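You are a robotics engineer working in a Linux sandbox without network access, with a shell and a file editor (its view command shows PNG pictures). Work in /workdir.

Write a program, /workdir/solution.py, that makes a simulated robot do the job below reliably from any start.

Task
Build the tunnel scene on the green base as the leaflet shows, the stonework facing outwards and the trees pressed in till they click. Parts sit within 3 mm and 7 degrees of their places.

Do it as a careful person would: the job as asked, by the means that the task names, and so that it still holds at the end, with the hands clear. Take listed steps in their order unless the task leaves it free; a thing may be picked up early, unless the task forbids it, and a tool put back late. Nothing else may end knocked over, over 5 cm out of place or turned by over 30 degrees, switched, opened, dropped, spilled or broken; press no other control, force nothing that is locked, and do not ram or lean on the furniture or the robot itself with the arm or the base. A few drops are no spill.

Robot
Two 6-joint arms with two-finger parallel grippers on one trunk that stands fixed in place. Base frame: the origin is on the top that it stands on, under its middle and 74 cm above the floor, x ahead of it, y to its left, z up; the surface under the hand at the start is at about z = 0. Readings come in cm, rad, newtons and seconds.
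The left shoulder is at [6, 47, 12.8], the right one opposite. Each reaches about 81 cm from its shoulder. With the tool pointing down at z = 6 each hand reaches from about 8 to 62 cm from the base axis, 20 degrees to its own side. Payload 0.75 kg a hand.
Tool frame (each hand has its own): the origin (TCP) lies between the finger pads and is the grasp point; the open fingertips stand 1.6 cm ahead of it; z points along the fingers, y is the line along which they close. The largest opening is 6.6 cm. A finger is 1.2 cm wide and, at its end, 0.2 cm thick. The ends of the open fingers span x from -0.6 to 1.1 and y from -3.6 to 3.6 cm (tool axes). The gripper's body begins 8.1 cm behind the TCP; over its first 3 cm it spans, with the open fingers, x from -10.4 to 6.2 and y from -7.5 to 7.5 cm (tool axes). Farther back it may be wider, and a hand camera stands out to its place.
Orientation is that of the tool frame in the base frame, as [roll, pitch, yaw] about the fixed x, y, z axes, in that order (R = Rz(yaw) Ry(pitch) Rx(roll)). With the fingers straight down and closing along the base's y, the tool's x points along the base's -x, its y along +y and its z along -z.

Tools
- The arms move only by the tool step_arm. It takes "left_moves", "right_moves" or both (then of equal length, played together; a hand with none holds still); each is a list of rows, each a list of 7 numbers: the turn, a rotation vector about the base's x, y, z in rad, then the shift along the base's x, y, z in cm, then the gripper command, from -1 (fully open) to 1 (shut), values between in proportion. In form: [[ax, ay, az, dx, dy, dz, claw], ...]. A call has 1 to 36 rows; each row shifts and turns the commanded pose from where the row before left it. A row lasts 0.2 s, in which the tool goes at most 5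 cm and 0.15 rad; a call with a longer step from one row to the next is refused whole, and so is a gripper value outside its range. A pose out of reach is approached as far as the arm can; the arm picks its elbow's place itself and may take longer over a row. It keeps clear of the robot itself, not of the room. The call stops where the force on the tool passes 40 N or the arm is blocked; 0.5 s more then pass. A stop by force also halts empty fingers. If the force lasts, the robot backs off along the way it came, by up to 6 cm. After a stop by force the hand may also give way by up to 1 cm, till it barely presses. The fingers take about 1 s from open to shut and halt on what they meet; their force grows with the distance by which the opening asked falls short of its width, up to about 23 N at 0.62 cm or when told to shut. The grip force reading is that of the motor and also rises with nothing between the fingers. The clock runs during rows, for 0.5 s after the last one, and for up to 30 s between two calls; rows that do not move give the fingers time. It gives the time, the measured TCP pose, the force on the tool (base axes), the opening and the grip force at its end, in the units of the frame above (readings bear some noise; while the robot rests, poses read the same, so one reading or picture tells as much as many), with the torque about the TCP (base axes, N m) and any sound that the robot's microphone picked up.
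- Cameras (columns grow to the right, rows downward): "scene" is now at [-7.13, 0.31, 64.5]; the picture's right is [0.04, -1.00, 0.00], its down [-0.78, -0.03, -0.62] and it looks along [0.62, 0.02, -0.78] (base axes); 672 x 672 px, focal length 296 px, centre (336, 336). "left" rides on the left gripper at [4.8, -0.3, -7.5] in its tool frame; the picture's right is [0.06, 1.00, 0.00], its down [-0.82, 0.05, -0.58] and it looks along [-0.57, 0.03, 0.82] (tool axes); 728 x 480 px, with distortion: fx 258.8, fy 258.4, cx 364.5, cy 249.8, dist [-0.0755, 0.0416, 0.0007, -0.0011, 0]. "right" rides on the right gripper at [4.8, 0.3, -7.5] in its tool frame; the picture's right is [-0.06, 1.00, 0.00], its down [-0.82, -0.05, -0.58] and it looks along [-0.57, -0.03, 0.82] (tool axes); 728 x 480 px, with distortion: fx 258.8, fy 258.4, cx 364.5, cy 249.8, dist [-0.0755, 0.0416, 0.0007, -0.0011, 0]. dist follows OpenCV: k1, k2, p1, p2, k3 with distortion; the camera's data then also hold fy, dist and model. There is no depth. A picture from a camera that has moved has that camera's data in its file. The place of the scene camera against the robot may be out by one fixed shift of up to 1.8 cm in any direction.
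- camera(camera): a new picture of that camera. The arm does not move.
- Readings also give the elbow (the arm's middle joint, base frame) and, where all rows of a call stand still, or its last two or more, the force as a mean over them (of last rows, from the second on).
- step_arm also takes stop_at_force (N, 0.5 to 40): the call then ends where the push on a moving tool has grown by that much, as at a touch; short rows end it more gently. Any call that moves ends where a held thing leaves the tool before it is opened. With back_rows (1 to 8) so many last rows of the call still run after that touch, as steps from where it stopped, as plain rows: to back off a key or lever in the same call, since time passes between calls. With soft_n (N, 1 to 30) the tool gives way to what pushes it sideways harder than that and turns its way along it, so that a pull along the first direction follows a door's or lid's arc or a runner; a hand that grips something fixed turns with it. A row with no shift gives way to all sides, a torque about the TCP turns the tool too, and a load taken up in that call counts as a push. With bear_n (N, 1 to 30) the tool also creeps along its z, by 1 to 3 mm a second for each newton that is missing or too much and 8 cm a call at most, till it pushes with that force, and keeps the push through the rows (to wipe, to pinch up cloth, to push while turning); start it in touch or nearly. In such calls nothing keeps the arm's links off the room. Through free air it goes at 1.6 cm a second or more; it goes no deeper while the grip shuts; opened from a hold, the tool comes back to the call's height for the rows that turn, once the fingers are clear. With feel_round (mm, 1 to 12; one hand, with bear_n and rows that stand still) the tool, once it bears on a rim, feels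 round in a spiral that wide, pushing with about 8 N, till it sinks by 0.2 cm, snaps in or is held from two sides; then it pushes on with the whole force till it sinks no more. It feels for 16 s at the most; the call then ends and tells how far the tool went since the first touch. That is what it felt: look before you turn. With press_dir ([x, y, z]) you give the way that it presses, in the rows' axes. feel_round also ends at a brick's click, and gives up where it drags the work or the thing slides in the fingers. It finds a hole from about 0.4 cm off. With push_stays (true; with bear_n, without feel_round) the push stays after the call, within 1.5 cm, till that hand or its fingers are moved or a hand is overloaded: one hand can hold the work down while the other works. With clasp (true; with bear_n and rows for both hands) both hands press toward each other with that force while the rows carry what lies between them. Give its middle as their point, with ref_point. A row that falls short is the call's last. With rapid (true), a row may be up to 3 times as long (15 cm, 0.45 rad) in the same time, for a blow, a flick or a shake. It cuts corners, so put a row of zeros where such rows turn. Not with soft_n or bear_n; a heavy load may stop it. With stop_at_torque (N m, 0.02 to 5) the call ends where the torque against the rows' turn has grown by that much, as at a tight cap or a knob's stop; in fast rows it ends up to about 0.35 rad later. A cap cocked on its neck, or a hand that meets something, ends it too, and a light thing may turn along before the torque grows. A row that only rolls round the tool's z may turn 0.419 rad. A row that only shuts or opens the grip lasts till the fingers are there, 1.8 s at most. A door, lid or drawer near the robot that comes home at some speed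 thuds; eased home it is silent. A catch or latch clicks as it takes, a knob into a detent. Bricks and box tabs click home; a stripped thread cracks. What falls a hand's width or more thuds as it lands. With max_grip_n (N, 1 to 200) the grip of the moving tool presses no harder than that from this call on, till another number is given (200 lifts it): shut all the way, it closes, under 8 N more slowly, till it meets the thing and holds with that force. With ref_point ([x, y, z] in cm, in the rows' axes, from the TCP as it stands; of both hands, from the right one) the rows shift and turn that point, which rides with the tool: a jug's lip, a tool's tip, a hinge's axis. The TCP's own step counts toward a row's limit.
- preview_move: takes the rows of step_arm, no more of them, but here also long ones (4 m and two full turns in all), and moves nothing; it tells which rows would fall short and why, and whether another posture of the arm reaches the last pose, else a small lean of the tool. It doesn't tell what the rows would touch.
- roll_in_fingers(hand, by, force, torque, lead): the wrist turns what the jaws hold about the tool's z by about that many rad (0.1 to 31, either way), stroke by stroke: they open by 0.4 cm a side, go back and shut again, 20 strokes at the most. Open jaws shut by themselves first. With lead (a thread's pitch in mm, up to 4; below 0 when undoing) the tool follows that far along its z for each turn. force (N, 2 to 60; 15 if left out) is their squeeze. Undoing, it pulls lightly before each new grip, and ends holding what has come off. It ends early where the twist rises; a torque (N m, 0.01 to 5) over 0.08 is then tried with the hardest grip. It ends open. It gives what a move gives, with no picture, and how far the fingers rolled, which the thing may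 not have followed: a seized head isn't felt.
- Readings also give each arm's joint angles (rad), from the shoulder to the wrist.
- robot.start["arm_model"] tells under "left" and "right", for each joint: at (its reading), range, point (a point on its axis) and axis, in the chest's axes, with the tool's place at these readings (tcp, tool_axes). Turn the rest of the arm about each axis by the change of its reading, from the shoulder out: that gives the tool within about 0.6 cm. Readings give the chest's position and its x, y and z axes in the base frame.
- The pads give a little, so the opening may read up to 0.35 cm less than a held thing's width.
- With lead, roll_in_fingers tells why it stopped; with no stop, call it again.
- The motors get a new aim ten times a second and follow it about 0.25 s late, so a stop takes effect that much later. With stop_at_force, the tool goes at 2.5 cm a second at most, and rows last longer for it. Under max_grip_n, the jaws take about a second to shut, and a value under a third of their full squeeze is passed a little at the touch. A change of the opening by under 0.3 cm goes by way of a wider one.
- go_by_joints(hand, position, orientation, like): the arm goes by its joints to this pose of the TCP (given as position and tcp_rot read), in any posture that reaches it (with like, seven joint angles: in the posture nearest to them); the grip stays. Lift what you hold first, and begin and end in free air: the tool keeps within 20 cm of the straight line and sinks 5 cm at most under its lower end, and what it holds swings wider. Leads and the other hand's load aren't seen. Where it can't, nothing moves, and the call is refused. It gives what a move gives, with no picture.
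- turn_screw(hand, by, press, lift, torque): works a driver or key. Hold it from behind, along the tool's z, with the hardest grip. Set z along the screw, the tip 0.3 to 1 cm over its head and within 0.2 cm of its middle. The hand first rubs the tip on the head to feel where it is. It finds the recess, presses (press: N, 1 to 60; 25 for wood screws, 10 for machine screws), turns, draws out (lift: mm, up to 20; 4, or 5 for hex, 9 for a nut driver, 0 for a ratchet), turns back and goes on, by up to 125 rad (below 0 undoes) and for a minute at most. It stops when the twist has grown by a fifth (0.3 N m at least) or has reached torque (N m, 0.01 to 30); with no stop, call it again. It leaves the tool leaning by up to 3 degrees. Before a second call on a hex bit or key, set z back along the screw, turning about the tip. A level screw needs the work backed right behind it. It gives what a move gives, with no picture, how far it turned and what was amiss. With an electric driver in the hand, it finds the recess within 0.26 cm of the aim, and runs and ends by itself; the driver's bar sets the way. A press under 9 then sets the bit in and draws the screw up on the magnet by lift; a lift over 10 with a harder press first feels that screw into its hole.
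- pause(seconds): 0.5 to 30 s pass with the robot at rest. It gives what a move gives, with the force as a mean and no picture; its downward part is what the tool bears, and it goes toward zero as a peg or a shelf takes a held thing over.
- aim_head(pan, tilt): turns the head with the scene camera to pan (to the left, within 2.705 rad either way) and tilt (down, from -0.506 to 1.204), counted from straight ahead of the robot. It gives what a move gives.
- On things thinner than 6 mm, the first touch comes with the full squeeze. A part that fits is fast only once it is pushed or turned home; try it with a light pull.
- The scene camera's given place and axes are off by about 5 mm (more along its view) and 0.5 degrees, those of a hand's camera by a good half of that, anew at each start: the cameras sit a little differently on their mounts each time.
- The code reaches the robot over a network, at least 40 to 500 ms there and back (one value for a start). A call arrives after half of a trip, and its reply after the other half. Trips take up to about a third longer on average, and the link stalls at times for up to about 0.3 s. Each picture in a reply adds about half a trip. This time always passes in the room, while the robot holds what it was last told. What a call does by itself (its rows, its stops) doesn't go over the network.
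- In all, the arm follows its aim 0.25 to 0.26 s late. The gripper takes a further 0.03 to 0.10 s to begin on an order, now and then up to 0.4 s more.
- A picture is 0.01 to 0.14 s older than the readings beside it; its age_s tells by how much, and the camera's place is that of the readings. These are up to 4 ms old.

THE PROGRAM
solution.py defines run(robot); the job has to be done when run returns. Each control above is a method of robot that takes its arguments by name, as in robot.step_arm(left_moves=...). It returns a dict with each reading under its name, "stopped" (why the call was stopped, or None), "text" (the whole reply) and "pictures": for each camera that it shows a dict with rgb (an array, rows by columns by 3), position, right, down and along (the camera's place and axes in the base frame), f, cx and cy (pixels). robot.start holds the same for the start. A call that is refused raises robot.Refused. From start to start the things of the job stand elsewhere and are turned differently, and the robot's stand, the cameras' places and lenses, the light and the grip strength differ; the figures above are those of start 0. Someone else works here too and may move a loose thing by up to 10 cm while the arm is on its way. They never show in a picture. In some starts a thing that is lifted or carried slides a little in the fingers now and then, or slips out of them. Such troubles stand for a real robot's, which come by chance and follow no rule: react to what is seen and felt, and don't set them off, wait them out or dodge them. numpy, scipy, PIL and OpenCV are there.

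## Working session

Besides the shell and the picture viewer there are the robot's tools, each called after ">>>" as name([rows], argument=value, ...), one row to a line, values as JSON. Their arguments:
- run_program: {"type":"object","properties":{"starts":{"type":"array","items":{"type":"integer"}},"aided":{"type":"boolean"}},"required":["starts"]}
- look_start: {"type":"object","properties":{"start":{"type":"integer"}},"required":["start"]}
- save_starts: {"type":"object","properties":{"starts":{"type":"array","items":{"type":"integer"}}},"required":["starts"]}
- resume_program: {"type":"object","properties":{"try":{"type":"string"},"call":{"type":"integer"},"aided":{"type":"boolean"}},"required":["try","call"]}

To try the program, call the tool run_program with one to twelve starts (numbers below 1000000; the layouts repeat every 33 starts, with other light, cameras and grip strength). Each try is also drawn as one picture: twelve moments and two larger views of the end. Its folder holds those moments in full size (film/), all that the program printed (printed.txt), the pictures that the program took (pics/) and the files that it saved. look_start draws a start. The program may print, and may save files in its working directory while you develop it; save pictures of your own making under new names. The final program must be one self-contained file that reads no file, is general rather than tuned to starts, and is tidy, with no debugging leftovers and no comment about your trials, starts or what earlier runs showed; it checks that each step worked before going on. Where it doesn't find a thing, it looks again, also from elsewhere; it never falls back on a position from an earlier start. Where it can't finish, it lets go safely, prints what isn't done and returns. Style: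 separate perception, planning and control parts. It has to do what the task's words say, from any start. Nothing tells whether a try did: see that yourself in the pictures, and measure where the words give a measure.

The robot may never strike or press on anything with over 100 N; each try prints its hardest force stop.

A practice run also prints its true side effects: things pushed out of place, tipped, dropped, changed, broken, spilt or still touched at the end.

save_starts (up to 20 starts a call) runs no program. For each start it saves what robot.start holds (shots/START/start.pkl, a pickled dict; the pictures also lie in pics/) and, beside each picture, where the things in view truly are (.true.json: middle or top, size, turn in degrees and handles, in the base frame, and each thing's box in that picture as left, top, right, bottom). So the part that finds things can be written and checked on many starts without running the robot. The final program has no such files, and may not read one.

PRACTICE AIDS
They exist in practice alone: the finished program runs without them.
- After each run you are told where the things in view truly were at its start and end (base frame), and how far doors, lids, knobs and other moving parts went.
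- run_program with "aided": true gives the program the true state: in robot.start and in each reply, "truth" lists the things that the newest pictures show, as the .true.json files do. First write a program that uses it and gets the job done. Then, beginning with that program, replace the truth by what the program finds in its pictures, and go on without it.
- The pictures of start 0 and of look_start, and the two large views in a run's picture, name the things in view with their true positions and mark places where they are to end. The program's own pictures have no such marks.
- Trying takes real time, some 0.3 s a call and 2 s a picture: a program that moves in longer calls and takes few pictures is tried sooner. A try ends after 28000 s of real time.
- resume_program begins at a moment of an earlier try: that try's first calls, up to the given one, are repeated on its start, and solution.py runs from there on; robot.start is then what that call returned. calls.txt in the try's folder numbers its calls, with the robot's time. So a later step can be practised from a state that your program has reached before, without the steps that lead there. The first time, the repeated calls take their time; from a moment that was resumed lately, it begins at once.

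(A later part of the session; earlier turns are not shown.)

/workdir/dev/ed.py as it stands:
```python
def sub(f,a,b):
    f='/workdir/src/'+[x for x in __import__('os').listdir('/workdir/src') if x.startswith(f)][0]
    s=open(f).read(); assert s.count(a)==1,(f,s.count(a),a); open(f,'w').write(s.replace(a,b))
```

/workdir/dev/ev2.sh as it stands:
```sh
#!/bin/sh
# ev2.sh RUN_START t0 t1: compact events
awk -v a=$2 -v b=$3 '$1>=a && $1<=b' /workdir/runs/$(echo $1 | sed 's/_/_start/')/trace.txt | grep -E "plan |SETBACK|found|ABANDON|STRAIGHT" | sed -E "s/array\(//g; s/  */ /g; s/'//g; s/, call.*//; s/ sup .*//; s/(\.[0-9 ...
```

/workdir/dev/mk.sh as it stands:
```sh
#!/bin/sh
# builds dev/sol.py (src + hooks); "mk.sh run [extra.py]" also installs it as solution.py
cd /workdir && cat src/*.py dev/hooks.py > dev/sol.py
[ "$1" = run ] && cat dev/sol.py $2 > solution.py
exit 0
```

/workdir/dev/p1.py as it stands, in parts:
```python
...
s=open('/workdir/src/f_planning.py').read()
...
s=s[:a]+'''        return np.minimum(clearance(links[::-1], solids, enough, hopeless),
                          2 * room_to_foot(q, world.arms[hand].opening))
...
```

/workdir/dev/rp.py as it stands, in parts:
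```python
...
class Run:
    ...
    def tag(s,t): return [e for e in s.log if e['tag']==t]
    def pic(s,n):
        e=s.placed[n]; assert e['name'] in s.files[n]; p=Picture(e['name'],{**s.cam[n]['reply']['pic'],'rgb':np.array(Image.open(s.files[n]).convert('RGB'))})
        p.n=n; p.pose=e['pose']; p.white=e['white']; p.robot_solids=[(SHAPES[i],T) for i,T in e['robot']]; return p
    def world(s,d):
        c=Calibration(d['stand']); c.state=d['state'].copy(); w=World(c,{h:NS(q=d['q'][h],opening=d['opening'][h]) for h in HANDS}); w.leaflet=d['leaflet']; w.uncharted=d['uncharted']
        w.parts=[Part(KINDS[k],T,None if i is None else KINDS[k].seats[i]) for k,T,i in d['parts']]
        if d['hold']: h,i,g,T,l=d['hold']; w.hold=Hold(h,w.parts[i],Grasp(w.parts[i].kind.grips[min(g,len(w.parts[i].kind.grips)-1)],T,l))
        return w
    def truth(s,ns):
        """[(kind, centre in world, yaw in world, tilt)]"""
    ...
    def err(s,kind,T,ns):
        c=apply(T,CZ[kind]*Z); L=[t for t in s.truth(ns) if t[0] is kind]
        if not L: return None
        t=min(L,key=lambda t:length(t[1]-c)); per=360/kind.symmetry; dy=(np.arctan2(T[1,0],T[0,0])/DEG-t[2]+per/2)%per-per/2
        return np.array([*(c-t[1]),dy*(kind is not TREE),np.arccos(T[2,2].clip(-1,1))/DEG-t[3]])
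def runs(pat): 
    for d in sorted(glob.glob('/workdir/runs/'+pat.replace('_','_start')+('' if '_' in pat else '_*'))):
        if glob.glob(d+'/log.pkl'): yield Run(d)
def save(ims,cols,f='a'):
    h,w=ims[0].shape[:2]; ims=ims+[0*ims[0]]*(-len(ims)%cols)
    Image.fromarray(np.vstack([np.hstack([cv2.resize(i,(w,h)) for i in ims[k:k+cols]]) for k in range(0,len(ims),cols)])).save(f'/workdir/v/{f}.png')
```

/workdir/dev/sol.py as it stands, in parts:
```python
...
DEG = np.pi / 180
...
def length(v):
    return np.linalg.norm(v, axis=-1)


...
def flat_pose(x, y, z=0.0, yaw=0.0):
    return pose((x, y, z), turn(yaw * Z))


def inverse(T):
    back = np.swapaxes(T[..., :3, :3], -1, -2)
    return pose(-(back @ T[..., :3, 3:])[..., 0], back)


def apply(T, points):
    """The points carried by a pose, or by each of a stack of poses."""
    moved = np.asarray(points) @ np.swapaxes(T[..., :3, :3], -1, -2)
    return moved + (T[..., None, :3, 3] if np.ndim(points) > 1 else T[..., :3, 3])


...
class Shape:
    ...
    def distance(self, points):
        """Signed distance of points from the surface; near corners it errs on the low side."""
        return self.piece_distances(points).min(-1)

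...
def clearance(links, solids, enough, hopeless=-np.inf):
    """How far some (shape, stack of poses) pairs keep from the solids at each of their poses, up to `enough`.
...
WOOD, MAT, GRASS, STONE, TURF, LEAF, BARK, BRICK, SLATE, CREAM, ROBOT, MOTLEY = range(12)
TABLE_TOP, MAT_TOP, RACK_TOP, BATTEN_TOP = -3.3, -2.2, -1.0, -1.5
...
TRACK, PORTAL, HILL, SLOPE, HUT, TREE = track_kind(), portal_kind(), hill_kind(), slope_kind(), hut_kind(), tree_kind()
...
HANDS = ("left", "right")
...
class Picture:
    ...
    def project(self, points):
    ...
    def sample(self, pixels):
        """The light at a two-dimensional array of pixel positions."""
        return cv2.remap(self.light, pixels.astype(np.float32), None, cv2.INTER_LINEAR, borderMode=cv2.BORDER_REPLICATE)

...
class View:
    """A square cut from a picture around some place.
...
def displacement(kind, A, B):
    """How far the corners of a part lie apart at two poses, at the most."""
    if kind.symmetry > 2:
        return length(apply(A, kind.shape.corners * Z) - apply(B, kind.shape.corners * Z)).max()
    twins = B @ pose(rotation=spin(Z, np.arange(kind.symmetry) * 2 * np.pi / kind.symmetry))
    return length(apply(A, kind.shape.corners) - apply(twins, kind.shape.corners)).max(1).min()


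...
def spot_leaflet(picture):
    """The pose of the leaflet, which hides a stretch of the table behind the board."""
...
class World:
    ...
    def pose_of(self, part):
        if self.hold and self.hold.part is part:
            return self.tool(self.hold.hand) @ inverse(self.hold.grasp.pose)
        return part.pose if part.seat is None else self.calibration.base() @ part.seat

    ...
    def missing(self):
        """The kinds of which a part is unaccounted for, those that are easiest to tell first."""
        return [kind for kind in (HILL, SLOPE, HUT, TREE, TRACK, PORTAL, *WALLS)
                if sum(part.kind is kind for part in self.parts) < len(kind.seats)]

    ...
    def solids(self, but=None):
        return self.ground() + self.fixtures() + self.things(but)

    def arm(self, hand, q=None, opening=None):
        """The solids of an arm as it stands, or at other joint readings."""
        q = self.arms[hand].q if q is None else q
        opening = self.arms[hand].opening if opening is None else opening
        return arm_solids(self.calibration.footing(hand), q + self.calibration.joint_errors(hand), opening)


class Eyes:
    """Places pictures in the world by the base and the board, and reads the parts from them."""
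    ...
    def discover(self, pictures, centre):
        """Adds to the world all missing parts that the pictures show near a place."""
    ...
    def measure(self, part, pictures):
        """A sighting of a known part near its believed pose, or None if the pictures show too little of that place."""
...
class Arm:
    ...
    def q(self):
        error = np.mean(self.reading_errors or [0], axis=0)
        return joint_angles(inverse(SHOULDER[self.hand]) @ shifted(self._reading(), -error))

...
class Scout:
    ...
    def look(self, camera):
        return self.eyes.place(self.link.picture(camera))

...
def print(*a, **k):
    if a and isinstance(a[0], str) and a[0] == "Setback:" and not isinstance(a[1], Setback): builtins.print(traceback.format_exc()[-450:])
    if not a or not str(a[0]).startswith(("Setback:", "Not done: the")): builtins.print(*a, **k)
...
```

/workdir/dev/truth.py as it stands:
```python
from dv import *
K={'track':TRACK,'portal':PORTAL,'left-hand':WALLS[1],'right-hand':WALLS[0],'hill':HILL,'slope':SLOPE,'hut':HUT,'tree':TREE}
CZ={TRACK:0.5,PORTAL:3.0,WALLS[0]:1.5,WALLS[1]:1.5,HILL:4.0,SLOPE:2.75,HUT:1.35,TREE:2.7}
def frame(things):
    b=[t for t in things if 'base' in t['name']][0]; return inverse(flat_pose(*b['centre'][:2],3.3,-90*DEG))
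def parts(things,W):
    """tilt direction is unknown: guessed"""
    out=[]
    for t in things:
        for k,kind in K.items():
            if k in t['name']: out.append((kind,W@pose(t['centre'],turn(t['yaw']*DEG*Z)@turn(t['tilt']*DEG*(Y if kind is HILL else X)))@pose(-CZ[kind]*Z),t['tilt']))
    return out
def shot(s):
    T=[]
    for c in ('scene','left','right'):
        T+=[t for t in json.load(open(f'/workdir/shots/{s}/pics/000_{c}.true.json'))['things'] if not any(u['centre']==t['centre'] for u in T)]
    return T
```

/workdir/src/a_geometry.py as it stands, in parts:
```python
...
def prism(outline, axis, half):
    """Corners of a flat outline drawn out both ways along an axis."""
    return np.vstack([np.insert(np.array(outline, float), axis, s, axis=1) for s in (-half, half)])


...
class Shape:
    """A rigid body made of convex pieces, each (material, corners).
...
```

```bash
cd /workdir/dev && cat > e1.py <<'E'
from ed import sub
sub('b','''LEAFLET = Shape([(MOTLEY, prism([(14.9, TABLE_TOP), (35.8, 21.2), (45, TABLE_TOP)], 0, 23))], spacing=3)''',
'''LEAFLET = Shape([(MOTLEY, prism([(13.2, TABLE_TOP), (28.5, 23.5), (30.8, 23.5), (35, TABLE_TOP)], 0, 22))], spacing=2)''')
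sub('b','rests=[Z, X, -X, Y, -Y])\n\n\ndef slope','rests=[Z, X, -X])\n\n\ndef slope')
sub('e','np.array([15.4 + 0.84 * up])','np.array([14.3 + 0.58 * up])')
sub('e','np.ones(89)','np.ones(85)')
sub('h','''    def look_around(self''','''    def survey(self):
        """A picture of the whole table, which also shows where the leaflet stands."""
        overview = self.look("scene")
        self.world.leaflet = spot_leaflet(overview)
        return overview

    def look_around(self''')
sub('h','''        self.world.leaflet = spot_leaflet(self.look("scene"))
''','''        self.survey()
''')
sub('h','''        overview = self.look("scene")
        for part''','''        overview = self.survey()
        for part''')
E
./py e1.py && ./mk.sh && cat t55.py && cat t51.py && grep -n "def clearance" -A42 ../src/a_geometry.py && grep -n "probes" ../src/a_geometry.py
```

```text
"""replay all discover events"""
from rp import *
for name in sys.argv[1:]:
    R=Run(name); out=[]; ev=R.tag('discover')
    for e in ev:
        if e['t']>400: continue
        w=R.world(e['world']); n=len(w.parts); Eyes(w).discover([R.pic(k) for k in e['pics']],e['centre'])
        nxt=[x for x in R.log[[id(x) for x in R.log].index(id(e))+1:] if 'world' in x][0]; old=len(nxt['world']['parts'])-n
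        if old!=len(w.parts)-n: out.append('t%.0f: %d->%d'%(e['t'],old,len(w.parts)-n))
        for p in w.parts[n:]:
            er=R.err(p.kind,p.pose,e['pics'])
            if er is None or length(er[:3])>.5: out.append('t%.0f BAD %s %s'%(e['t'],p.kind.name,er))
    print(name,len(ev),out,flush=True)
"""t51.py RUN_START...: offline planner from the world as first seen in real runs"""
from rp import *
from t48 import *
def first(name):
    R=Run(name); e=[e for e in R.tag('plan') if len(e['world']['parts'])==15 and not e['world']['hold']][0]; return R.world(e['world'])
if __name__=='__main__':
  for name in sys.argv[1:]:
    w=first(name); pl=Planner(w); t0=time.time(); out=[]
    for kind,seat in w.open_steps():
        out.append(step(w,pl,kind,seat))
        if out[-1] and 'NONE' in out[-1]: report(w,pl,kind,seat,3)
    print(name,(int(name[4:]))%33,'%.0fs'%(time.time()-t0),'; '.join(filter(None,out)),flush=True)
231:def clearance(links, solids, enough, hopeless=-np.inf):
232-    """How far some (shape, stack of poses) pairs keep from the solids at each of their poses, up to `enough`.
233-
234-    A distance that is known to be below `hopeless` isn't worked out any further.
235-    """
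236-    least = np.full(len(links[0][1]), float(enough))
237-
238-    def boxes_meet(outer, inner, relative):
239-        extents = abs(relative[..., :3, :3]) @ inner.half + outer.half + enough
240-        return (abs(apply(relative, inner.middle) - outer.middle) < extents).all(-1)
241-
242-    def probe(outer, inner, relative, rows):
243-        points = relative[:, :3, :3] @ inner.probes.T + relative[:, :3, 3:]
244-        row, column = np.nonzero((abs(points - outer.middle[:, None]) < outer.half[:, None] + enough).all(1))
245-        np.minimum.at(least, rows[row], outer.distance(points[row, :, column]))
246-
247-    middles, radii = np.reshape([apply(T, other.middle) for other, T in solids], (-1, 3)), [o.radius for o, _ in solids]
248-    for shape, poses in links:
249-        close = length(apply(poses, shape.middle)[:, None] - middles) - radii < shape.radius + enough
250-        for k in np.flatnonzero(close.any(0)):
251-            other, T = solids[k]
252-            there, back = inverse(T) @ poses, inverse(poses) @ T
253-            near = np.flatnonzero((least > hopeless) & boxes_meet(other, shape, there) & boxes_meet(shape, other, back))
254-            for start in range(0, len(near), 40):
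255-                rows = near[start:start + 40]
256-                probe(other, shape, there[rows], rows)
257-                probe(shape, other, back[rows], rows)
258-    return least
142:        probes = np.vstack([self.corners, self.points[~self.marked]])
143:        self.probes = probes[np.unique(np.round(probes / spacing), axis=0, return_index=True)[1]]
243:        points = relative[:, :3, :3] @ inner.probes.T + relative[:, :3, 3:]
```

```bash
cd /workdir/dev && (./py t51.py 024_200 024_201 024_202 024_204 024_208 024_209 024_212 024_214 024_215 024_216 025_217 025_218 025_219 025_220 025_221 025_222 > /tmp/a.txt 2>&1 &  ./py t51.py 025_223 025_225 025_226 025_227 025_228 025_230 026_231 026_236 026_238 026_240 026_243 026_257 020_166 020_178 020_180 020_196 $(ls ../runs | grep 024_ | sed 's/start//' | grep -E "206") > /tmp/b.txt 2>&1; wait); cat /tmp/a.txt /tmp/b.txt | cut -c1-200
```

```text
024_200 2 9s 
024_201 3 8s 
024_202 4 9s right0 l0(0,0|1.38)+r1(7,7|0.95) 
024_204 6 10s slope0 r0(5,0|1.72)+l0(7,7|0.93) 
024_208 10 26s hut0 r0(34,52|2.04)+r1(7,7|1.59) ; tree2 l3(5,26|1.53)+l0(46,45|1.77) NOWATCH
024_209 11 25s slope0 r0(0,0|1.51)+l8(22,22|0.96) 
024_212 14 24s right0 l0(1,0|1.25)+r1(14,14|0.84) 
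024_214 16 15s hill0 r0(7,7|1.14)+l0(0,0|1.15) 
024_215 17 20s right0 l0(2,0|1.24)+r0(7,7|0.76) 
024_216 18 16s 
025_217 19 18s right0 l0(0,0|1.21)+r1(14,14|0.88) ; hut0 r0(25,22|1.41)+r0(45,44|1.08) ; tree0 l0(0,0|2.00)+r0(37,37|0.90) 
025_218 20 9s hill0 r0(7,7|1.13)+l0(0,0|1.14) 
025_219 21 7s hut0 r0(31,14|1.91) NOWATCH
025_220 22 8s 
025_221 23 9s right0 l0(0,0|1.39)+r0(0,0|0.90) 
025_222 24 7s hill0 r0(7,7|1.12)+l0(0,0|1.12) ; slope0 r0(0,0|1.41)+l0(14,14|1.07) 
025_223 25 21s right0 l0(0,0|1.38)+r1(7,7|0.95) 
025_225 27 10s right0 l0(1,0|1.20)+r1(14,14|0.85) 
025_226 28 7s 
025_227 29 22s tree2 l0(15,15|1.82)+l0(39,52|2.16) NOWATCH
025_228 30 18s 
025_230 32 27s right0 l0(0,0|1.37)+r1(7,7|0.93) 
026_231 0 27s right0 l0(1,0|1.29)+r1(14,14|0.85) 
026_236 5 21s 
026_238 7 13s slope0 r0(0,0|1.59)+l0(7,7|0.98) 
026_240 9 10s slope0 r0(7,7|1.87)+l0(7,7|0.92) 
026_243 12 9s hill0 r0(7,7|1.24)+l0(0,0|1.36) 
026_257 26 8s slope0 r0(0,0|1.49)+l8(22,22|0.96) 
020_166 1 16s slope1 r7(23,22|1.98)+r0(0,0|1.31) ; tree2 l0(18,14|2.10)+l0(29,59|1.45) 
020_178 13 9s track1 r0(0,0|1.93)+r0(7,7|1.44) ; slope0 r0(0,0|1.63)+l0(7,7|1.17) 
020_180 15 16s right0 l0(0,0|1.38)+r0(0,0|0.86) ; hill0 r5(15,15|1.55)+r4(45,45|1.74)+r0(14,14|1.06) 
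020_196 31 9s hill0 r0(0,0|1.38)+l0(14,14|1.10) ; slope0 r0(0,0|1.51)+l8(22,22|0.95) 
024_206 8 10s right0 l0(1,0|1.39)+r0(0,0|0.89) 
```

```bash
cd /workdir/dev && grep -n "NOWATCH" -B12 -A6 t27.py t48.py | cut -c1-230 | head -50; cat t78.py
```

```text
t27.py-11-        c=pl.next_carry(kind,seat)
t27.py-12-        if not c: line.append('NONE'); break
t27.py-13-        hold,st=c; h=hold.hand; A=w.arms[h]; G=hold.part.pose@hold.grasp.pose; A.opening=gape(hold.grasp.grip)
t27.py-14-        qs=w.calibration.readings(h,np.array([G,st.pose@hold.grasp.pose])); worst=max(worst,posture_cost(qs).max())
t27.py-15-        hops.append('%s%d(%d,%d|%.2f)'%(h[0],hold.part.kind.grips.index(hold.grasp.grip),tilt(G),tilt(st.pose@hold.grasp.pose),qs[:,2].min()))
t27.py-16-        if not pl.route(h,w.calibration.readings(h,G@pose(-hold.grasp.lead*Z)),50)[1]: line.append('NOROUTE1')
t27.py-17-        w.hold=hold; A.q=w.calibration.readings(h,shifted(G,pl.way_up(hold.part)[-1])); A.opening=hold.grasp.grip.width
t27.py-18-        q=w.calibration.readings(h,shifted(st.pose@hold.grasp.pose,st.way_in[0]))
t27.py-19-        if not pl.route(h,q,50)[1]: line.append('NOROUTE2')
t27.py-20-        A.q=q
t27.py-21-        if watch:
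t27.py-22-            v=pl.watch_posts(hold,st)
t27.py:23:            if not v: line.append('NOWATCH')
t27.py-24-            elif all(not pl.route(other(h),x,7)[1] for x in v[:8]): line.append('NOROUTE3')
t27.py-25-        w.hold=None; hold.part.pose=st.pose
t27.py-26-        if st.seat is seat: hold.part.seat=seat; break
t27.py-27-    else: line.append('LOOP')
t27.py-28-    if line or verbose or len(hops)>1 or worst>2.5: return '%s%d '%(kind.name[:5],[x is seat for x in kind.seats].index(True))+'+'.join(hops)+' '+' '.join(line)
t27.py-29-def play(s,verbose=False):
"""watch posts + routes offline with the present planner"""
from rp import *
import time
n=bad=0; t0=time.time(); rooms=[]
for R in runs(sys.argv[1]):
    for e in R.tag('measure')[::1]:
        if not e['world']['hold']: continue
        w=R.world(e['world']); h=w.hold; P=Planner(w); T=w.pose_of(h.part)
        S=[s for s in h.part.kind.seats if length((w.calibration.base()@s-T)[:2,3])<1.5]
        if not S: continue
        st=P._seat_station(h.part.kind,S[0])
        if T[2,3]<st.pose[2,3]+st.way_in[0][2]-.6: continue
        st=replace(st,pose=pose(st.pose[:3,3],T[:3,:3]))
        o=other(h.hand); w.arms[o].q=HOME[o]; ok=False
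        for k,q in enumerate(P.watch_posts(h,st)[:8]):
            path,free=P.route(o,q,7)
            if free: ok=True; rooms.append((k,P.room(o,path,3).min())); break
        n+=1; bad+=not ok
        if not ok: builtins.print(R.name,e['t'],h.part.kind.name)
builtins.print(n,bad,(time.time()-t0)/n,np.percentile(rooms,[0,5,25,50,75,95,100],axis=0).T)
```

```bash
cd /workdir/dev && cat > t85.py <<'E'
"""closest approach of executed end-of-call postures to the true leaflet"""
from rp import *
TRUE = Shape([(CREAM, prism([(-9.6, TABLE_TOP), (5.6, 23.2), (9.7, TABLE_TOP)], 0, 21))], spacing=1)
for pat in sys.argv[1:]:
  for r in runs(pat):
    vs=[(n,t) for n in r.cam for t in r.cam[n]['reply'].get('truth',[]) or [] if 'leaflet' in t['name']]
    if not vs: continue
    t=vs[0][1]; L=flat_pose(*apply(r.W,t['centre'])[:2],0,(t['yaw']+90)*DEG); out=[]
    for e in r.log:
        if 'world' in e and e['t']>60:
            w=r.world(e['world'])
            for h in HANDS:
                out.append((float(clearance(w.arm(h,w.arms[h].q[None])[:4],[(TRUE,L)],6)[0]),e['t'],h[0],e['tag'],w.hold.part.kind.name if w.hold else ''))
    out.sort(); print(r.name,[(round(o[0],1),*o[1:]) for o in out[:3]])
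E
(./py t78.py 025 > /tmp/a.txt 2>&1 & ./py t85.py 025 024 > /tmp/b.txt 2>&1; wait); cat /tmp/a.txt /tmp/b.txt | cut -c1-200
```

```text
192 0 0.31267302359143895 [[0.    0.    0.    0.    0.    0.45  2.   ]
 [1.007 1.617 2.324 2.639 3.    3.    3.   ]]
025_217 [(3.1, 751.8, 'r', 'placed', 'left-hand wall'), (3.1, 751.8, 'r', 'measure', 'left-hand wall'), (3.1, 751.8, 'r', 'placed', 'left-hand wall')]
025_218 [(3.1, 1324.8, 'l', 'measure', 'tree'), (3.1, 1324.8, 'l', 'placed', 'tree'), (3.1, 1324.8, 'l', 'placed', 'tree')]
025_219 [(1.9, 911.0, 'l', 'placed', ''), (3.5, 1040.9, 'l', 'placed', ''), (3.5, 1040.9, 'l', 'measure', '')]
025_220 [(-0.1, 478.8, 'r', 'placed', ''), (-0.0, 471.9, 'r', 'measure', ''), (-0.0, 471.9, 'r', 'placed', '')]
025_221 [(2.4, 990.2, 'l', 'placed', ''), (2.4, 990.2, 'l', 'measure', ''), (2.4, 990.2, 'l', 'placed', '')]
025_223 [(1.1, 1336.5, 'l', 'measure', 'slope'), (1.1, 1336.5, 'l', 'placed', 'slope'), (1.1, 1336.5, 'l', 'placed', 'slope')]
025_225 [(4.1, 1087.2, 'l', 'measure', 'slope'), (4.1, 1087.2, 'l', 'placed', 'slope'), (4.1, 1087.2, 'l', 'placed', 'slope')]
025_226 [(-0.2, 1203.2, 'l', 'measure', ''), (-0.2, 1203.2, 'l', 'placed', ''), (0.5, 1199.2, 'l', 'placed', '')]
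025_227 [(1.7, 236.6, 'l', 'placed', ''), (2.1, 683.4, 'r', 'placed', 'left-hand wall'), (2.1, 678.7, 'r', 'placed', 'left-hand wall')]
025_228 [(0.8, 607.0, 'r', 'placed', 'left-hand wall'), (0.8, 607.0, 'r', 'measure', 'left-hand wall'), (0.8, 607.0, 'r', 'placed', 'left-hand wall')]
025_230 [(4.7, 666.9, 'r', 'measure', 'left-hand wall'), (4.7, 666.9, 'r', 'placed', 'left-hand wall'), (4.7, 672.7, 'r', 'placed', 'left-hand wall')]
024_200 [(3.0, 1184.7, 'r', 'placed', 'tree'), (3.0, 1213.6, 'r', 'placed', ''), (3.0, 1213.6, 'r', 'measure', '')]
024_201 [(1.4, 1249.5, 'l', 'measure', 'tree'), (1.4, 1249.5, 'l', 'placed', 'tree'), (1.4, 1249.5, 'l', 'placed', 'tree')]
024_202 [(1.0, 1322.2, 'l', 'measure', ''), (1.0, 1322.2, 'l', 'placed', ''), (1.0, 1322.2, 'l', 'placed', '')]
024_204 [(3.1, 582.6, 'l', 'placed', 'left-hand wall'), (3.1, 582.6, 'l', 'measure', 'left-hand wall'), (3.1, 582.6, 'l', 'placed', 'left-hand wall')]
024_208 [(-0.9, 1283.4, 'r', 'placed', ''), (-0.9, 1283.4, 'r', 'measure', ''), (-0.9, 1283.4, 'r', 'placed', '')]
024_209 [(-0.6, 1673.7, 'l', 'measure', ''), (-0.6, 1673.7, 'l', 'placed', ''), (0.6, 153.8, 'l', 'discover', '')]
024_212 [(2.8, 1294.9, 'l', 'measure', ''), (2.8, 1294.9, 'l', 'placed', ''), (3.5, 66.9, 'r', 'discover', '')]
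024_214 [(3.5, 641.6, 'l', 'measure', 'left-hand wall'), (3.5, 641.6, 'l', 'placed', 'left-hand wall'), (3.5, 641.6, 'l', 'placed', 'left-hand wall')]
024_215 [(2.5, 1023.3, 'r', 'placed', ''), (2.5, 1023.3, 'r', 'measure', ''), (2.5, 1023.3, 'r', 'placed', '')]
024_216 [(0.2, 66.0, 'r', 'discover', ''), (0.2, 66.0, 'r', 'discover', ''), (0.2, 66.0, 'r', 'placed', '')]
```

```bash
cd /workdir/dev && cat > t86.py <<'E'
from rp import *
from collections import defaultdict
D=defaultdict(list)
for pat in ('024','025','026'):
  for r in runs(pat):
    seen=set()
    for n in r.cam:
        for t in r.cam[n]['reply'].get('truth',[]) or []:
            if any(k in t['name'] for k in K) or t['name'] in seen: continue
            seen.add(t['name']); D[t['name']].append((apply(r.W,t.get('centre') or t.get('top')),t.get('size')))
for k,v in D.items():
    c=np.array([x[0] for x in v]); s=np.array([x[1] for x in v])
    print(k,len(v),c.min(0).round(1),c.max(0).round(1),s.min(0),s.max(0))
E
./py t86.py; cat ../src/c_body.py | sed -n 50,100p
```

```text
scenic base 36 [ 0.   0.  -1.1] [ 0.   0.  -1.1] [30.2 22.   2.2] [30.2 22.   2.2]


def within_limits(q, margin=0.0):
    """Whether the joints are within their ranges, and the upper arm doesn't lean out over the table's side."""
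    leaning = np.maximum(np.sin(margin - q[..., 1]), 0) * np.sin(q[..., 0])
    return ((q > JOINT_LOW + margin) & (q < JOINT_HIGH - margin)).all(-1) & (-0.55 < leaning) & (leaning < 0.34)


def finger_shape(side):
    """A finger of the shut gripper, in tool axes."""
    blade = np.vstack([box((-0.18, 0.825), (0, 0.182), (FINGERTIP, FINGERTIP))[::2],
                       box((-2.093, 2.165), (0.464, 2.479), (-4.5, -4.5))[::2]])
    bulge = [(1.818 + 1.039 * np.cos(a), -5.216 + 1.039 * np.sin(a)) for a in np.radians([-80, -40, 0, 20, 40, 60])]
    root = prism(bulge + [(1.965, -4.5), (-2.093, -4.5), (-2.3, -5.6), (-2.0, -6.3)], 1, 0.972) + 1.436 * Y
    slide = box((-2.6, 1.6), (0.4, 2.6), (-8, -6.2))
    return Shape([(ROBOT, corners * (1, side, 1)) for corners in (blade, root, slide)])


FINGERS = {side: finger_shape(side) for side in SIDES}
JAWS = Shape([(ROBOT, hull.points + side * WIDE_OPEN / 2 * Y) for side in SIDES for hull in FINGERS[side].hulls[:2]],
             spacing=0.2)
PALM = Shape([(ROBOT, box((-2.9, 1.6), 7.5, (-10.2, -6.6))), (ROBOT, box((1, 6.4), 1.3, (-9.8, -7.0))),
              (ROBOT, prism([(-2.5, -10.5), (-8.6, -8), (-12.3, -12), (-12.3, -13.5), (-8, -15), (-2.5, -15)], 1, 2.4)),
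              (ROBOT, box((-4.2, 3.2), 2.8, (-16, -8))), (ROBOT, lathe([(4.6, -23.5), (4.6, -15)], sides=8))],
             spacing=1.0)
UPPER_ARM_SHAPE = Shape([(ROBOT, box(3, 3, (0, 33))), (ROBOT, box(3.5, 5.8, (-4, 8))),
                         (ROBOT, box((-3, 9.5), 5.2, (26, 33.5)))], spacing=2.0)
FOREARM_SHAPE = Shape([(ROBOT, lathe([(5.5, -3), (5.5, 5), (3.6, 9)], sides=8)),
                       (ROBOT, lathe([(3.8, 5), (3.8, 32)], sides=8))], spacing=2.0)
FOOT = Shape([(ROBOT, lathe([(11.05, -12.8), (11.05, -11.8)], sides=8) @ turn(np.pi / 8 * Z)),
              (ROBOT, lathe([(7.0, -12), (6.8, -5.0)])), (ROBOT, lathe([(5.5, -5), (5.5, 2.5)])),
              (ROBOT, box((-20, 0), 5.5, (-12.8, -7.2)))], spacing=1.0)
MAST = Shape([(ROBOT, lathe([(5.2, 0), (5.2, 2), (4.0, 8.5)])),
              (ROBOT, np.vstack([lathe([(2, 4), (2, 10)], sides=8), lathe([(2, 66)], (-16.5, 0), sides=8)]))],
             spacing=1.0)


def hand_solids(T, opening):
    """The hand at one tool pose or many, as (shape, pose) pairs: two fingers, then the palm."""
    return [(FINGERS[side], T @ pose(side * opening / 2 * Y)) for side in SIDES] + [(PALM, T)]


def room_to_foot(q, opening):
    """How far a hand keeps out of the ball around its arm's foot into which the robot refuses to bring it."""
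    return np.min([length(apply(T, shape.probes) + 7.0 * Z).min(-1) - (9.5 if shape is PALM else 11.7)
                   for shape, T in hand_solids(tool_pose(q), opening)], 0)


def arm_solids(footing, q, opening):
    upper, fore, tool = (footing @ T for T in link_poses(q))
    return hand_solids(tool, opening) + [(FOREARM_SHAPE, fore), (UPPER_ARM_SHAPE, upper)]Traceback (most recent call last):
  File "/workdir/dev/t86.py", line 13, in <module>
    print(k,len(v),c.min(0).round(1),c.max(0).round(1),s.min(0),s.max(0))
                                                       ~~~~~^^^
    return umr_minimum(a, axis, None, out, keepdims, initial, where)
TypeError: '<=' not supported between instances of 'NoneType' and 'NoneType'
```

```bash
cd /workdir/dev && sed -i "s/t.get('size')))/t.get('size') or [0,0,0]))/" t86.py && ./py t86.py; cat > t87.py <<'E'
"""t87.py RUN_START t0 t1: replay discover events"""
from rp import *
R=Run(sys.argv[1])
for e in R.tag('discover'):
    if float(sys.argv[2])<e['t']<float(sys.argv[3]) and all(k in R.files for k in e['pics']):
        w=R.world(e['world']); n=len(w.parts); Eyes(w).discover([R.pic(k) for k in e['pics']],e['centre'])
        print(e['t'],np.round(e['centre'],1),[k.name for k in w.missing()],[(p.kind.name,np.round(R.err(p.kind,p.pose,e['pics']),2)) for p in w.parts[n:]])
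E
./ev2.sh 026_243 0 4000 | tail -22 | cut -c1-170;  ./ev2.sh 026_240 0 4000 | tail -12 | cut -c1-170
```

```text
scenic base 36 [ 0.   0.  -1.1] [ 0.   0.  -1.1] [30.2 22.   2.2] [30.2 22.   2.2]
yellow lead 32 [-61.2  -2.6  -3.1] [-61.2  -2.2  -3.1] [0 0 0] [0 0 0]
scenery work board 36 [-0.1 -3.6 -2.1] [ 0.  -3.6 -2.1] [66.  30.   2.3] [66.  30.   2.3]
tunnel leaflet 31 [-5.1 23.  10. ] [ 5.2 25.9 10. ] [42.  19.3 26.5] [42.  19.3 26.5]
red lead 17 [-62.9  -7.2  -3.1] [-62.9  -7.   -3.1] [0 0 0] [0 0 0]
yellow plug 5 [-61.3 -30.1  -2.7] [-61.3  25.6  -2.7] [1.2 1.2 5.1] [1.2 1.2 5.1]
red plug 2 [-63.  -34.9  -2.7] [-63.   20.8  -2.7] [1.2 1.2 5.1] [1.2 1.2 5.1]
blue lead 1 [-64.6  -2.2  -3.1] [-64.6  -2.2  -3.1] [0 0 0] [0 0 0]
white plug 1 [-66.4  20.8  -2.7] [-66.4  20.8  -2.7] [1.2 1.2 5.1] [1.2 1.2 5.1]
white lead 1 [-66.3  -7.   -3.1] [-66.3  -7.   -3.1] [0 0 0] [0 0 0]
 2343 plan hill [0. 0.] (right, 0, from, [20.9, 5. , -1.4 ], to, [4.5, -23. , -2.5], tilt 8
 2412 plan hill [0. 0.] (left, 0, from, [4.4, -22.9 , -2.4], to, [-0. , -0.0, 0.0], tilt 0
 2517 plan slope [0. 7.7] (left, 2, from, [23.1, -5.2 , -1.3], to, [0. , 7.6, 0.0], tilt 23
 2554 SETBACK INJECTED: the held thing left the tool 
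 2724 plan slope [0. 7.7] (right, 0, from, [33.7, -7.1 , -1.5], to, [6.5, -23. , -2.5], tilt 8
 2925 plan slope [0. 7.7] (left, 0, from, [6.5, -22.8, -2.4 ], to, [-0. , 7.7 , 0.0], tilt 7
 3120 plan slope [0. -7.7] None
 3120 SETBACK no way is found to bring a slope to its seat 
 3241 plan slope [0. -7.7] None
 3241 SETBACK no way is found to bring a slope to its seat 
 3355 plan slope [0. -7.7] None
 3355 SETBACK no way is found to bring a slope to its seat 
 3462 plan slope [0. -7.7] None
 3462 SETBACK no way is found to bring a slope to its seat 
 3561 plan slope [0. -7.7] None
 3561 SETBACK no way is found to bring a slope to its seat 
 3679 plan slope [0. -7.7] None
 3679 SETBACK no way is found to bring a slope to its seat 
 3786 plan slope [0. -7.7] None
 3786 SETBACK no way is found to bring a slope to its seat 
 3912 plan slope [0. -7.7] None
 3912 SETBACK no way is found to bring a slope to its seat 
 3007 plan hill [0. 0.] None
 3007 SETBACK no way is found to bring a hill to its seat 
 3180 plan hill [0. 0.] None
 3180 SETBACK no way is found to bring a hill to its seat 
 3356 plan hill [0. 0.] None
 3356 SETBACK no way is found to bring a hill to its seat 
 3554 plan hill [0. 0.] None
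 3554 SETBACK no way is found to bring a hill to its seat 
 3740 plan hill [0. 0.] None
 3740 SETBACK no way is found to bring a hill to its seat 
 3944 plan hill [0. 0.] None
 3944 SETBACK no way is found to bring a hill to its seat 
```

```bash
cd /workdir/dev && ./py t87.py 026_243 3000 3250 | cut -c1-200; cat > t88.py <<'E'
"""t88.py RUN_START t kind: why isn't it found"""
from rp import *
R=Run(sys.argv[1]); kind=eval(sys.argv[3])
old=sol.right_way_round
def spy(kind,views,s,trust=0.0):
    b=old(kind,views,s,trust); body=apply(b.pose,kind.shape.probes[kind.shape.probes[:,2]>=0])
    print('  ag %.2f ext %.0f sup %.2f spill %.2f'%(b.agreement,b.extent,b.support,b.spill),np.round(R.err(kind,b.pose,e['pics']),1),[ (i,round(float(d),1)) for i,(solid,T) in enumerate(views[0].solids) if (d:=solid.distance(apply(inverse(T),body)).min())<-.3])
    return b
sol.right_way_round=spy
for e in R.tag('discover'):
    if abs(e['t']-float(sys.argv[2]))<float(sys.argv[4]):
        print(e['t'],np.round(e['centre'],1),e['pics'])
        w=R.world(e['world']); Eyes(w).discover([R.pic(k) for k in e['pics']],e['centre'])
E
./py t88.py 026_243 3125 SLOPE 125 | cut -c1-200 | head -40
```

```text
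3035.3 [  0.3 -11.9   1.1] ['slope'] []
3035.3 [  0.3 -11.9   1.1] ['slope'] []
3132.8 [  2.  -11.7   0.9] ['slope'] []
3132.8 [  2.  -11.7   0.9] ['slope'] []
3146.9 [ 6.2 13.2 -1.2] ['slope'] []
3146.9 [ 6.2 13.2 -1.2] ['slope'] []
3187.2 [15.8 -1.6 -0.7] ['slope'] []
3187.2 [15.8 -1.6 -0.7] ['slope'] []
3035.3 [  0.3 -11.9   1.1] [433, 434, 432]
3035.3 [  0.3 -11.9   1.1] [433, 434]
3132.8 [  2.  -11.7   0.9] [448, 449, 447]
3132.8 [  2.  -11.7   0.9] [448, 449]
3146.9 [ 6.2 13.2 -1.2] [451, 452, 447]
3146.9 [ 6.2 13.2 -1.2] [451, 452]
3187.2 [15.8 -1.6 -0.7] [457, 458, 447]
3187.2 [15.8 -1.6 -0.7] [457, 458]
```

```bash
cd /workdir/dev && cat > t89.py <<'E'
from rp import *
ims=[]
for name,t,kind in (('026_243',3146.9,SLOPE),('026_240',None,HILL)):
    R=Run(name); ev=[e for e in R.tag('discover') if len(e['pics'])==2 and all(k in R.files for k in e['pics'])]
    e=[e for e in ev if (abs(e['t']-t)<1 if t else length(e['centre'][:2]-(26.7,29.5))<9)][0]
    w=R.world(e['world']); print(name,e['t'],e['centre'],[(k.name,np.round(c,1),y,ti) for k,c,y,ti in R.truth(e['pics']) if k is kind],[k.name for k in w.missing()])
    for k in e['pics']:
        p=R.pic(k); v=View(p,w.solids(),e['centre'],14,cells=192)
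        px=p.project(p.eye+v.rays).reshape(192,192,2); im=np.sqrt(p.sample(px)).clip(0,255).astype(np.uint8)
        g=v.gain[TURF]; gi=np.dstack([(-g).clip(0,1)*255,g.clip(0,1)*255,(v.depth==0)*200]).astype(np.uint8)
        ims+=[cv2.resize(im,(330,330)),cv2.resize(gi,(330,330))]
save(ims,4)
E
./py t89.py
```

```text
026_243 3146.9 [ 6.18  13.215 -1.24 ] [('slope', array([ 3.2, 14.9,  1. ]), 24.0, 94), ('slope', array([0. , 7.7, 2.8]), 180.0, 0)] ['slope']
026_240 1295.1 [27.62  28.006 -1.322] [('hill', array([26.7, 29.5,  1.5]), 251.0, 175)] ['hill']
```

View /workdir/v/a.png

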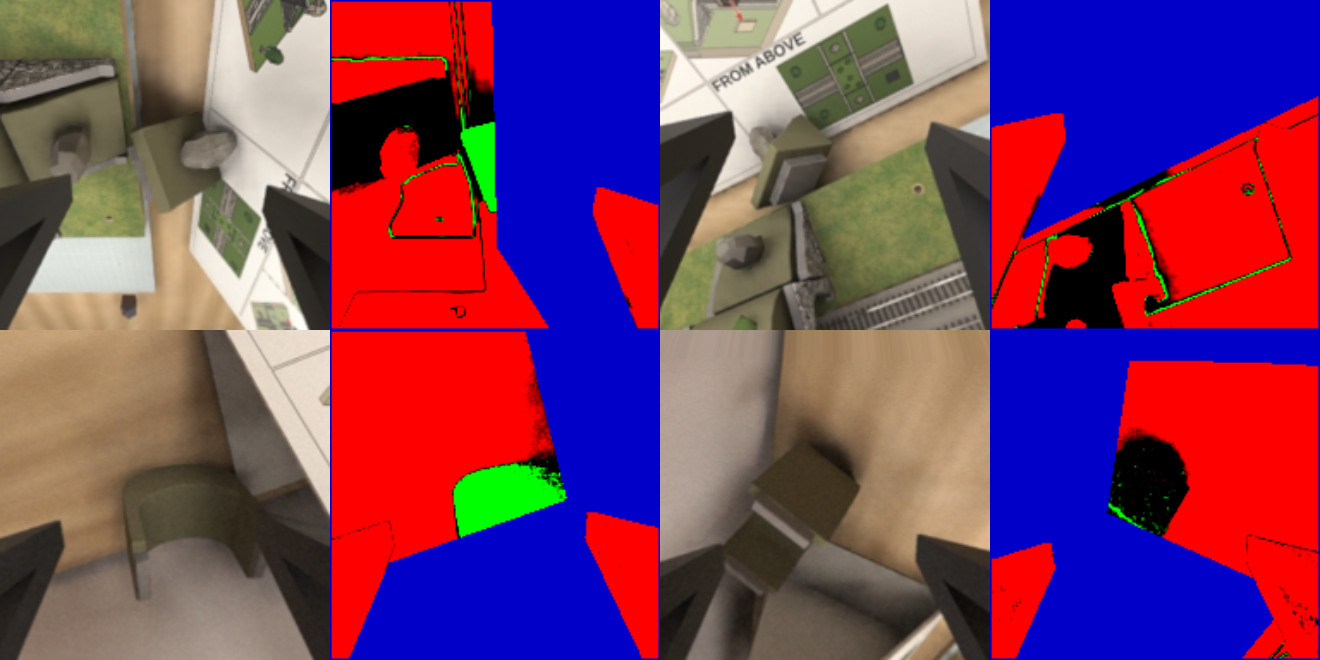

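```bash
cd /workdir/dev && cat > t90.py <<'E'
"""replay measures of parts at the back with the present code"""
from rp import *
n=0; D=[]
for name in sys.argv[1:]:
    R=Run(name)
    for e in R.tag('measure'):
        w=R.world(e['world']); part=w.parts[e['part']]
        if w.pose_of(part)[1,3]<4 and part.kind is not HILL or not all(k in R.files for k in e['pics']): continue
        s=Eyes(w).measure(part,[R.pic(k) for k in e['pics']]); o=e['result']; n+=1
        a=bool(s and s.present); b=bool(o and o['present'])
        d=displacement(part.kind,s.pose,o['pose']) if a and b else 0; D.append(d)
        if a!=b or d>.25: print(name,e['t'],part.kind.name,b,'->',a,round(d,2),s and (round(s.agreement,2),round(s.support,2),round(s.area,1)),part.seat is not None)
print(n,np.percentile(D,[50,90,99]))
E
(timeout 560 ./py t90.py 025_217 025_218 025_219 025_220 025_221 > /tmp/a.txt 2>&1 & timeout 560 ./py t90.py 025_223 025_225 025_226 025_227 025_228 > /tmp/b.txt 2>&1; wait); cat /tmp/a.txt /tmp/b.txt | cut -c1-200
```

```text
025_218 545.9 right-hand wall True -> True 0.37 (np.float64(0.65), np.float64(0.85), np.float64(14.3)) False
025_218 1122.8 right-hand wall True -> True 0.26 (np.float64(0.57), np.float64(0.86), np.float64(6.8)) True
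025_219 891.9 right-hand wall True -> True 0.32 (np.float64(0.84), np.float64(0.85), np.float64(4.2)) True
273 [0.    0.006 0.227]
025_223 715.4 right-hand wall True -> True 0.43 (np.float64(0.6), np.float64(0.68), np.float64(11.3)) False
025_227 485.6 portal True -> True 0.3 (np.float64(0.84), np.float64(0.95), np.float64(8.6)) False
025_227 899.1 left-hand wall True -> True 0.31 (np.float64(0.88), np.float64(0.73), np.float64(7.2)) True
025_228 824.4 hill True -> True 0.4 (np.float64(0.64), np.float64(0.88), np.float64(82.4)) False
283 [0.    0.003 0.304]
```

```bash
cd /workdir/dev && cat > t91.py <<'E'
from rp import *
for a in sys.argv[1:]:
    name,t=a.split(':'); R=Run(name)
    for e in R.tag('measure'):
        if abs(e['t']-float(t))>.2: continue
        w=R.world(e['world']); part=w.parts[e['part']]
        if w.pose_of(part)[1,3]<4 and part.kind is not HILL: continue
        o=e['result']; ss=[Eyes(w).measure(part,[R.pic(k) for k in e['pics']]) for _ in range(2)]
        if not o or max(displacement(part.kind,s.pose,o['pose']) for s in ss)<.2: continue
        f=lambda T: (lambda x: None if x is None else np.round(x,2))(R.err(part.kind,T,e['pics']))
        print(a,part.kind.name,bool(w.hold),'old',f(o['pose']),'new',*[f(s.pose) for s in ss])
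E
./py t91.py 025_218:545.9 025_218:1122.8 025_219:891.9 025_223:715.4 025_227:485.6 025_227:899.1 025_228:824.4
```

```text
025_218:545.9 right-hand wall False old [-0.07  0.02 -0.02  1.9   2.47] new [-0.1   0.02  0.13  0.79  2.58] [-0.1   0.02  0.13  0.79  2.58]
025_218:1122.8 right-hand wall False old [-0.22 -0.03  0.1  -0.75  0.84] new [-0.09 -0.    0.01  1.05  0.07] [-0.09 -0.    0.01  1.05  0.07]
025_223:715.4 right-hand wall True old [-0.    0.05  0.04  0.16  0.24] new [ 0.01 -0.03 -0.16  0.17  3.78] [ 0.01 -0.01 -0.16  0.17  3.85]
025_227:485.6 portal False old [-0.04 -0.03 -0.08  0.17  0.83] new [-0.11 -0.03  0.01  0.13  1.33] [-0.11 -0.02  0.02  0.13  1.26]
025_227:899.1 left-hand wall False old [-0.02  0.05 -0.1   0.43  1.81] new [ 0.16 -0.03  0.02 -0.84  0.75] [ 0.15  0.01  0.01 -2.05  0.5 ]
025_228:824.4 hill False old [ 0.08  0.04  0.01 -0.43  0.69] new [ 0.08  0.04  0.01 -0.43  0.69] [ 0.04  0.02  0.02 -0.32  3.29]
```

```bash
cd /workdir/dev && cat t54.py | cut -c1-220; cat x_drop.py
```

```text
"""random drop poses: t54.py seed seconds [kinds]"""
from t27 import *
rng=np.random.default_rng(int(sys.argv[1])); t00=time.time(); from collections import Counter; tally=Counter()
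def case(seed,kinds):
    rng=np.random.default_rng(seed); s=int(rng.integers(33)); w=make(s); kind=kinds[rng.integers(len(kinds))]
    n=rng.choice([i for i,(k,_) in enumerate(STEPS) if k is kind]); w.parts=[Part(k,w.calibration.base()@T,T) for k,T in STEPS[:n]]
    while True:
        x=rng.uniform(*((-45,0) if kind is TREE else (-35,20) if kind in PLATES else (5,42))); y=rng.uniform(-32,13)
        ups=kind.rests+[Z]*(kind is TREE and rng.random()<.3)
        lying=pose(rotation=turn(rng.uniform(0,6.28)*Z)@swing(ups[rng.integers(len(ups))],Z))@pose(-kind.shape.middle); T=shifted(lying,np.array([x,y,0]))
        c=apply(T,kind.shape.corners); eye=np.array([x,y,1000.]); hs=(1-cast(w.ground(),eye,c*(1,1,0)-eye)[0])*1000
        if np.ptp(hs)>.05: continue
        T=shifted(T,(hs.max()-c[:,2].min())*Z)
        if clearance([(kind.shape,T[None])],w.things()+w.fixtures(),1)[0]>.3: break
    w.parts.append(Part(kind,T)); return w,kind,STEPS[n][1],s
KS=[TREE,TREE,HUT,HILL,SLOPE,SLOPE,PORTAL,*WALLS,TRACK]
if __name__=='__main__':
  seed=int(sys.argv[1])
  while time.time()-t00<float(sys.argv[2]):
    seed+=1; w,kind,seat,s=case(seed,KS); T=w.parts[-1].pose; t0=time.time(); r=step(w,Planner(w),kind,seat,True,watch=False); bad=any(x in r for x in ('NONE','LOOP','NOROUTE'))
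    tally[kind.name,bad]+=1
    if bad: print(seed,'lay',s,inverse(w.calibration.stand)[:2,3].round(),apply(T,kind.shape.middle).round(1),T[:3,2].round(1),'foot %.0f'%min(length((apply(T,kind.shape.middle)-w.calibration.footing(h)[:3,3])[:2]) for h
  print(sorted(tally.items()))

# practice only: opens the fingers in mid-carry to exercise the recovery
D.cap = 3800
_step = Link.step
class Inj: rng = None; steps = None
def step(self, hand, rows):
    if Inj.rng is None:
        Inj.rng = np.random.default_rng(int(abs(sum(self.readings["left_position"]) * 1e4 + self.readings["left_tcp_rot"][0] * 1e3)))
        Inj.steps = {int(Inj.rng.choice(c)) for c in ([2, 3, 99], [4, 5, 6, 7], [8, 8, 11, 11, 9, 13])}
    w = D.world
    if w and w.load(hand) and len(rows) >= 13 and abs(np.sum(rows, 0)[3:6]).max() > 6 and 15 - len(w.open_steps()) in Inj.steps:
        Inj.steps.discard(15 - len(w.open_steps()))
        k = int(Inj.rng.integers(2, len(rows) - 7))
        _step(self, hand, [r[:6] + [-1.0 if i >= k else r[6]] for i, r in enumerate(rows[:k + 4])])
        _step(self, hand, [[0] * 6 + [1.0]] * 2)
        for arm in self.arms.values(): arm.guess_command(arm.q + arm.sag(arm.q)) if arm.hand == hand else 0
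        raise Setback("INJECTED: the held thing left the tool")
    return _step(self, hand, rows)
Link.step = step
```

```bash
cd /workdir/dev && sed -e 's/ups=kind.rests+\[Z\]\*(kind is TREE and rng.random()<.3)/ups=[-Z] if kind is HILL else [unit(np.array([0,-.8,-.6]))] if kind is SLOPE else [unit(np.array([0,.55,-.83]))]/' -e 's/^KS=.*/KS=[HILL,HILL,SLOPE,HUT]/' t54.py > t92.py && sed -i 's/0,-.8,-.6/0,.92,-.38/' t92.py && timeout 400 ./py t92.py 100 200 | cut -c1-200
```

```text
101 lay 10 [34.  4.] [18.3  3.3 -1.1] [-0.3  0.5 -0.8] foot 46 hut0  NONE 14s
104 lay 23 [34. -0.] [ 30.6 -22.3  -2.2] [ 0.4 -0.4 -0.8] foot 17 hut0  NONE 12s
105 lay 9 [34.  4.] [ 32.1 -23.1  -1.3] [ 0.9  0.1 -0.4] foot 20 slope1  NONE 1s
107 lay 3 [34. 10.] [23.6  1.1 -0.2] [ 0.1  0.9 -0.4] foot 44 slope1  NONE 0s
114 lay 5 [29.  4.] [21.  -0.3 -0.2] [-0.6  0.7 -0.4] foot 38 slope1  NONE 2s
118 lay 12 [34. 10.] [ 39.7 -19.5  -2.2] [ 0.5 -0.1 -0.8] foot 19 hut0  NONE 9s
120 lay 10 [34.  4.] [  7.1 -20.7  -2.2] [-0.5  0.3 -0.8] foot 45 hut0  NONE 10s
121 lay 8 [34. -0.] [ 12.9 -30.7  -1.3] [-0.9 -0.2 -0.4] foot 34 slope0  NONE 1s
122 lay 28 [34.  4.] [ 11.5 -15.   -1.1] [ 0.5 -0.1 -0.8] foot 42 hut0  NONE 10s
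123 lay 0 [39. -0.] [ 13.2 -23.7  -1.3] [ 0.8 -0.4 -0.4] foot 35 slope1  NONE 1s
134 lay 25 [34. -0.] [23.7 -7.5 -1.1] [-0.5 -0.1 -0.8] foot 31 hut0  NONE 9s
138 lay 21 [29. -0.] [26.9 -2.8 -0.2] [ 0.8 -0.5 -0.4] foot 28 slope1  NONE 3s
141 lay 12 [34. 10.] [  5.1 -23.8  -1.3] [-0.2  0.9 -0.4] foot 43 slope1  NONE 2s
[(('hill', False), 15), (('hut', False), 10), (('hut', True), 6), (('slope', False), 6), (('slope', True), 7)]
```

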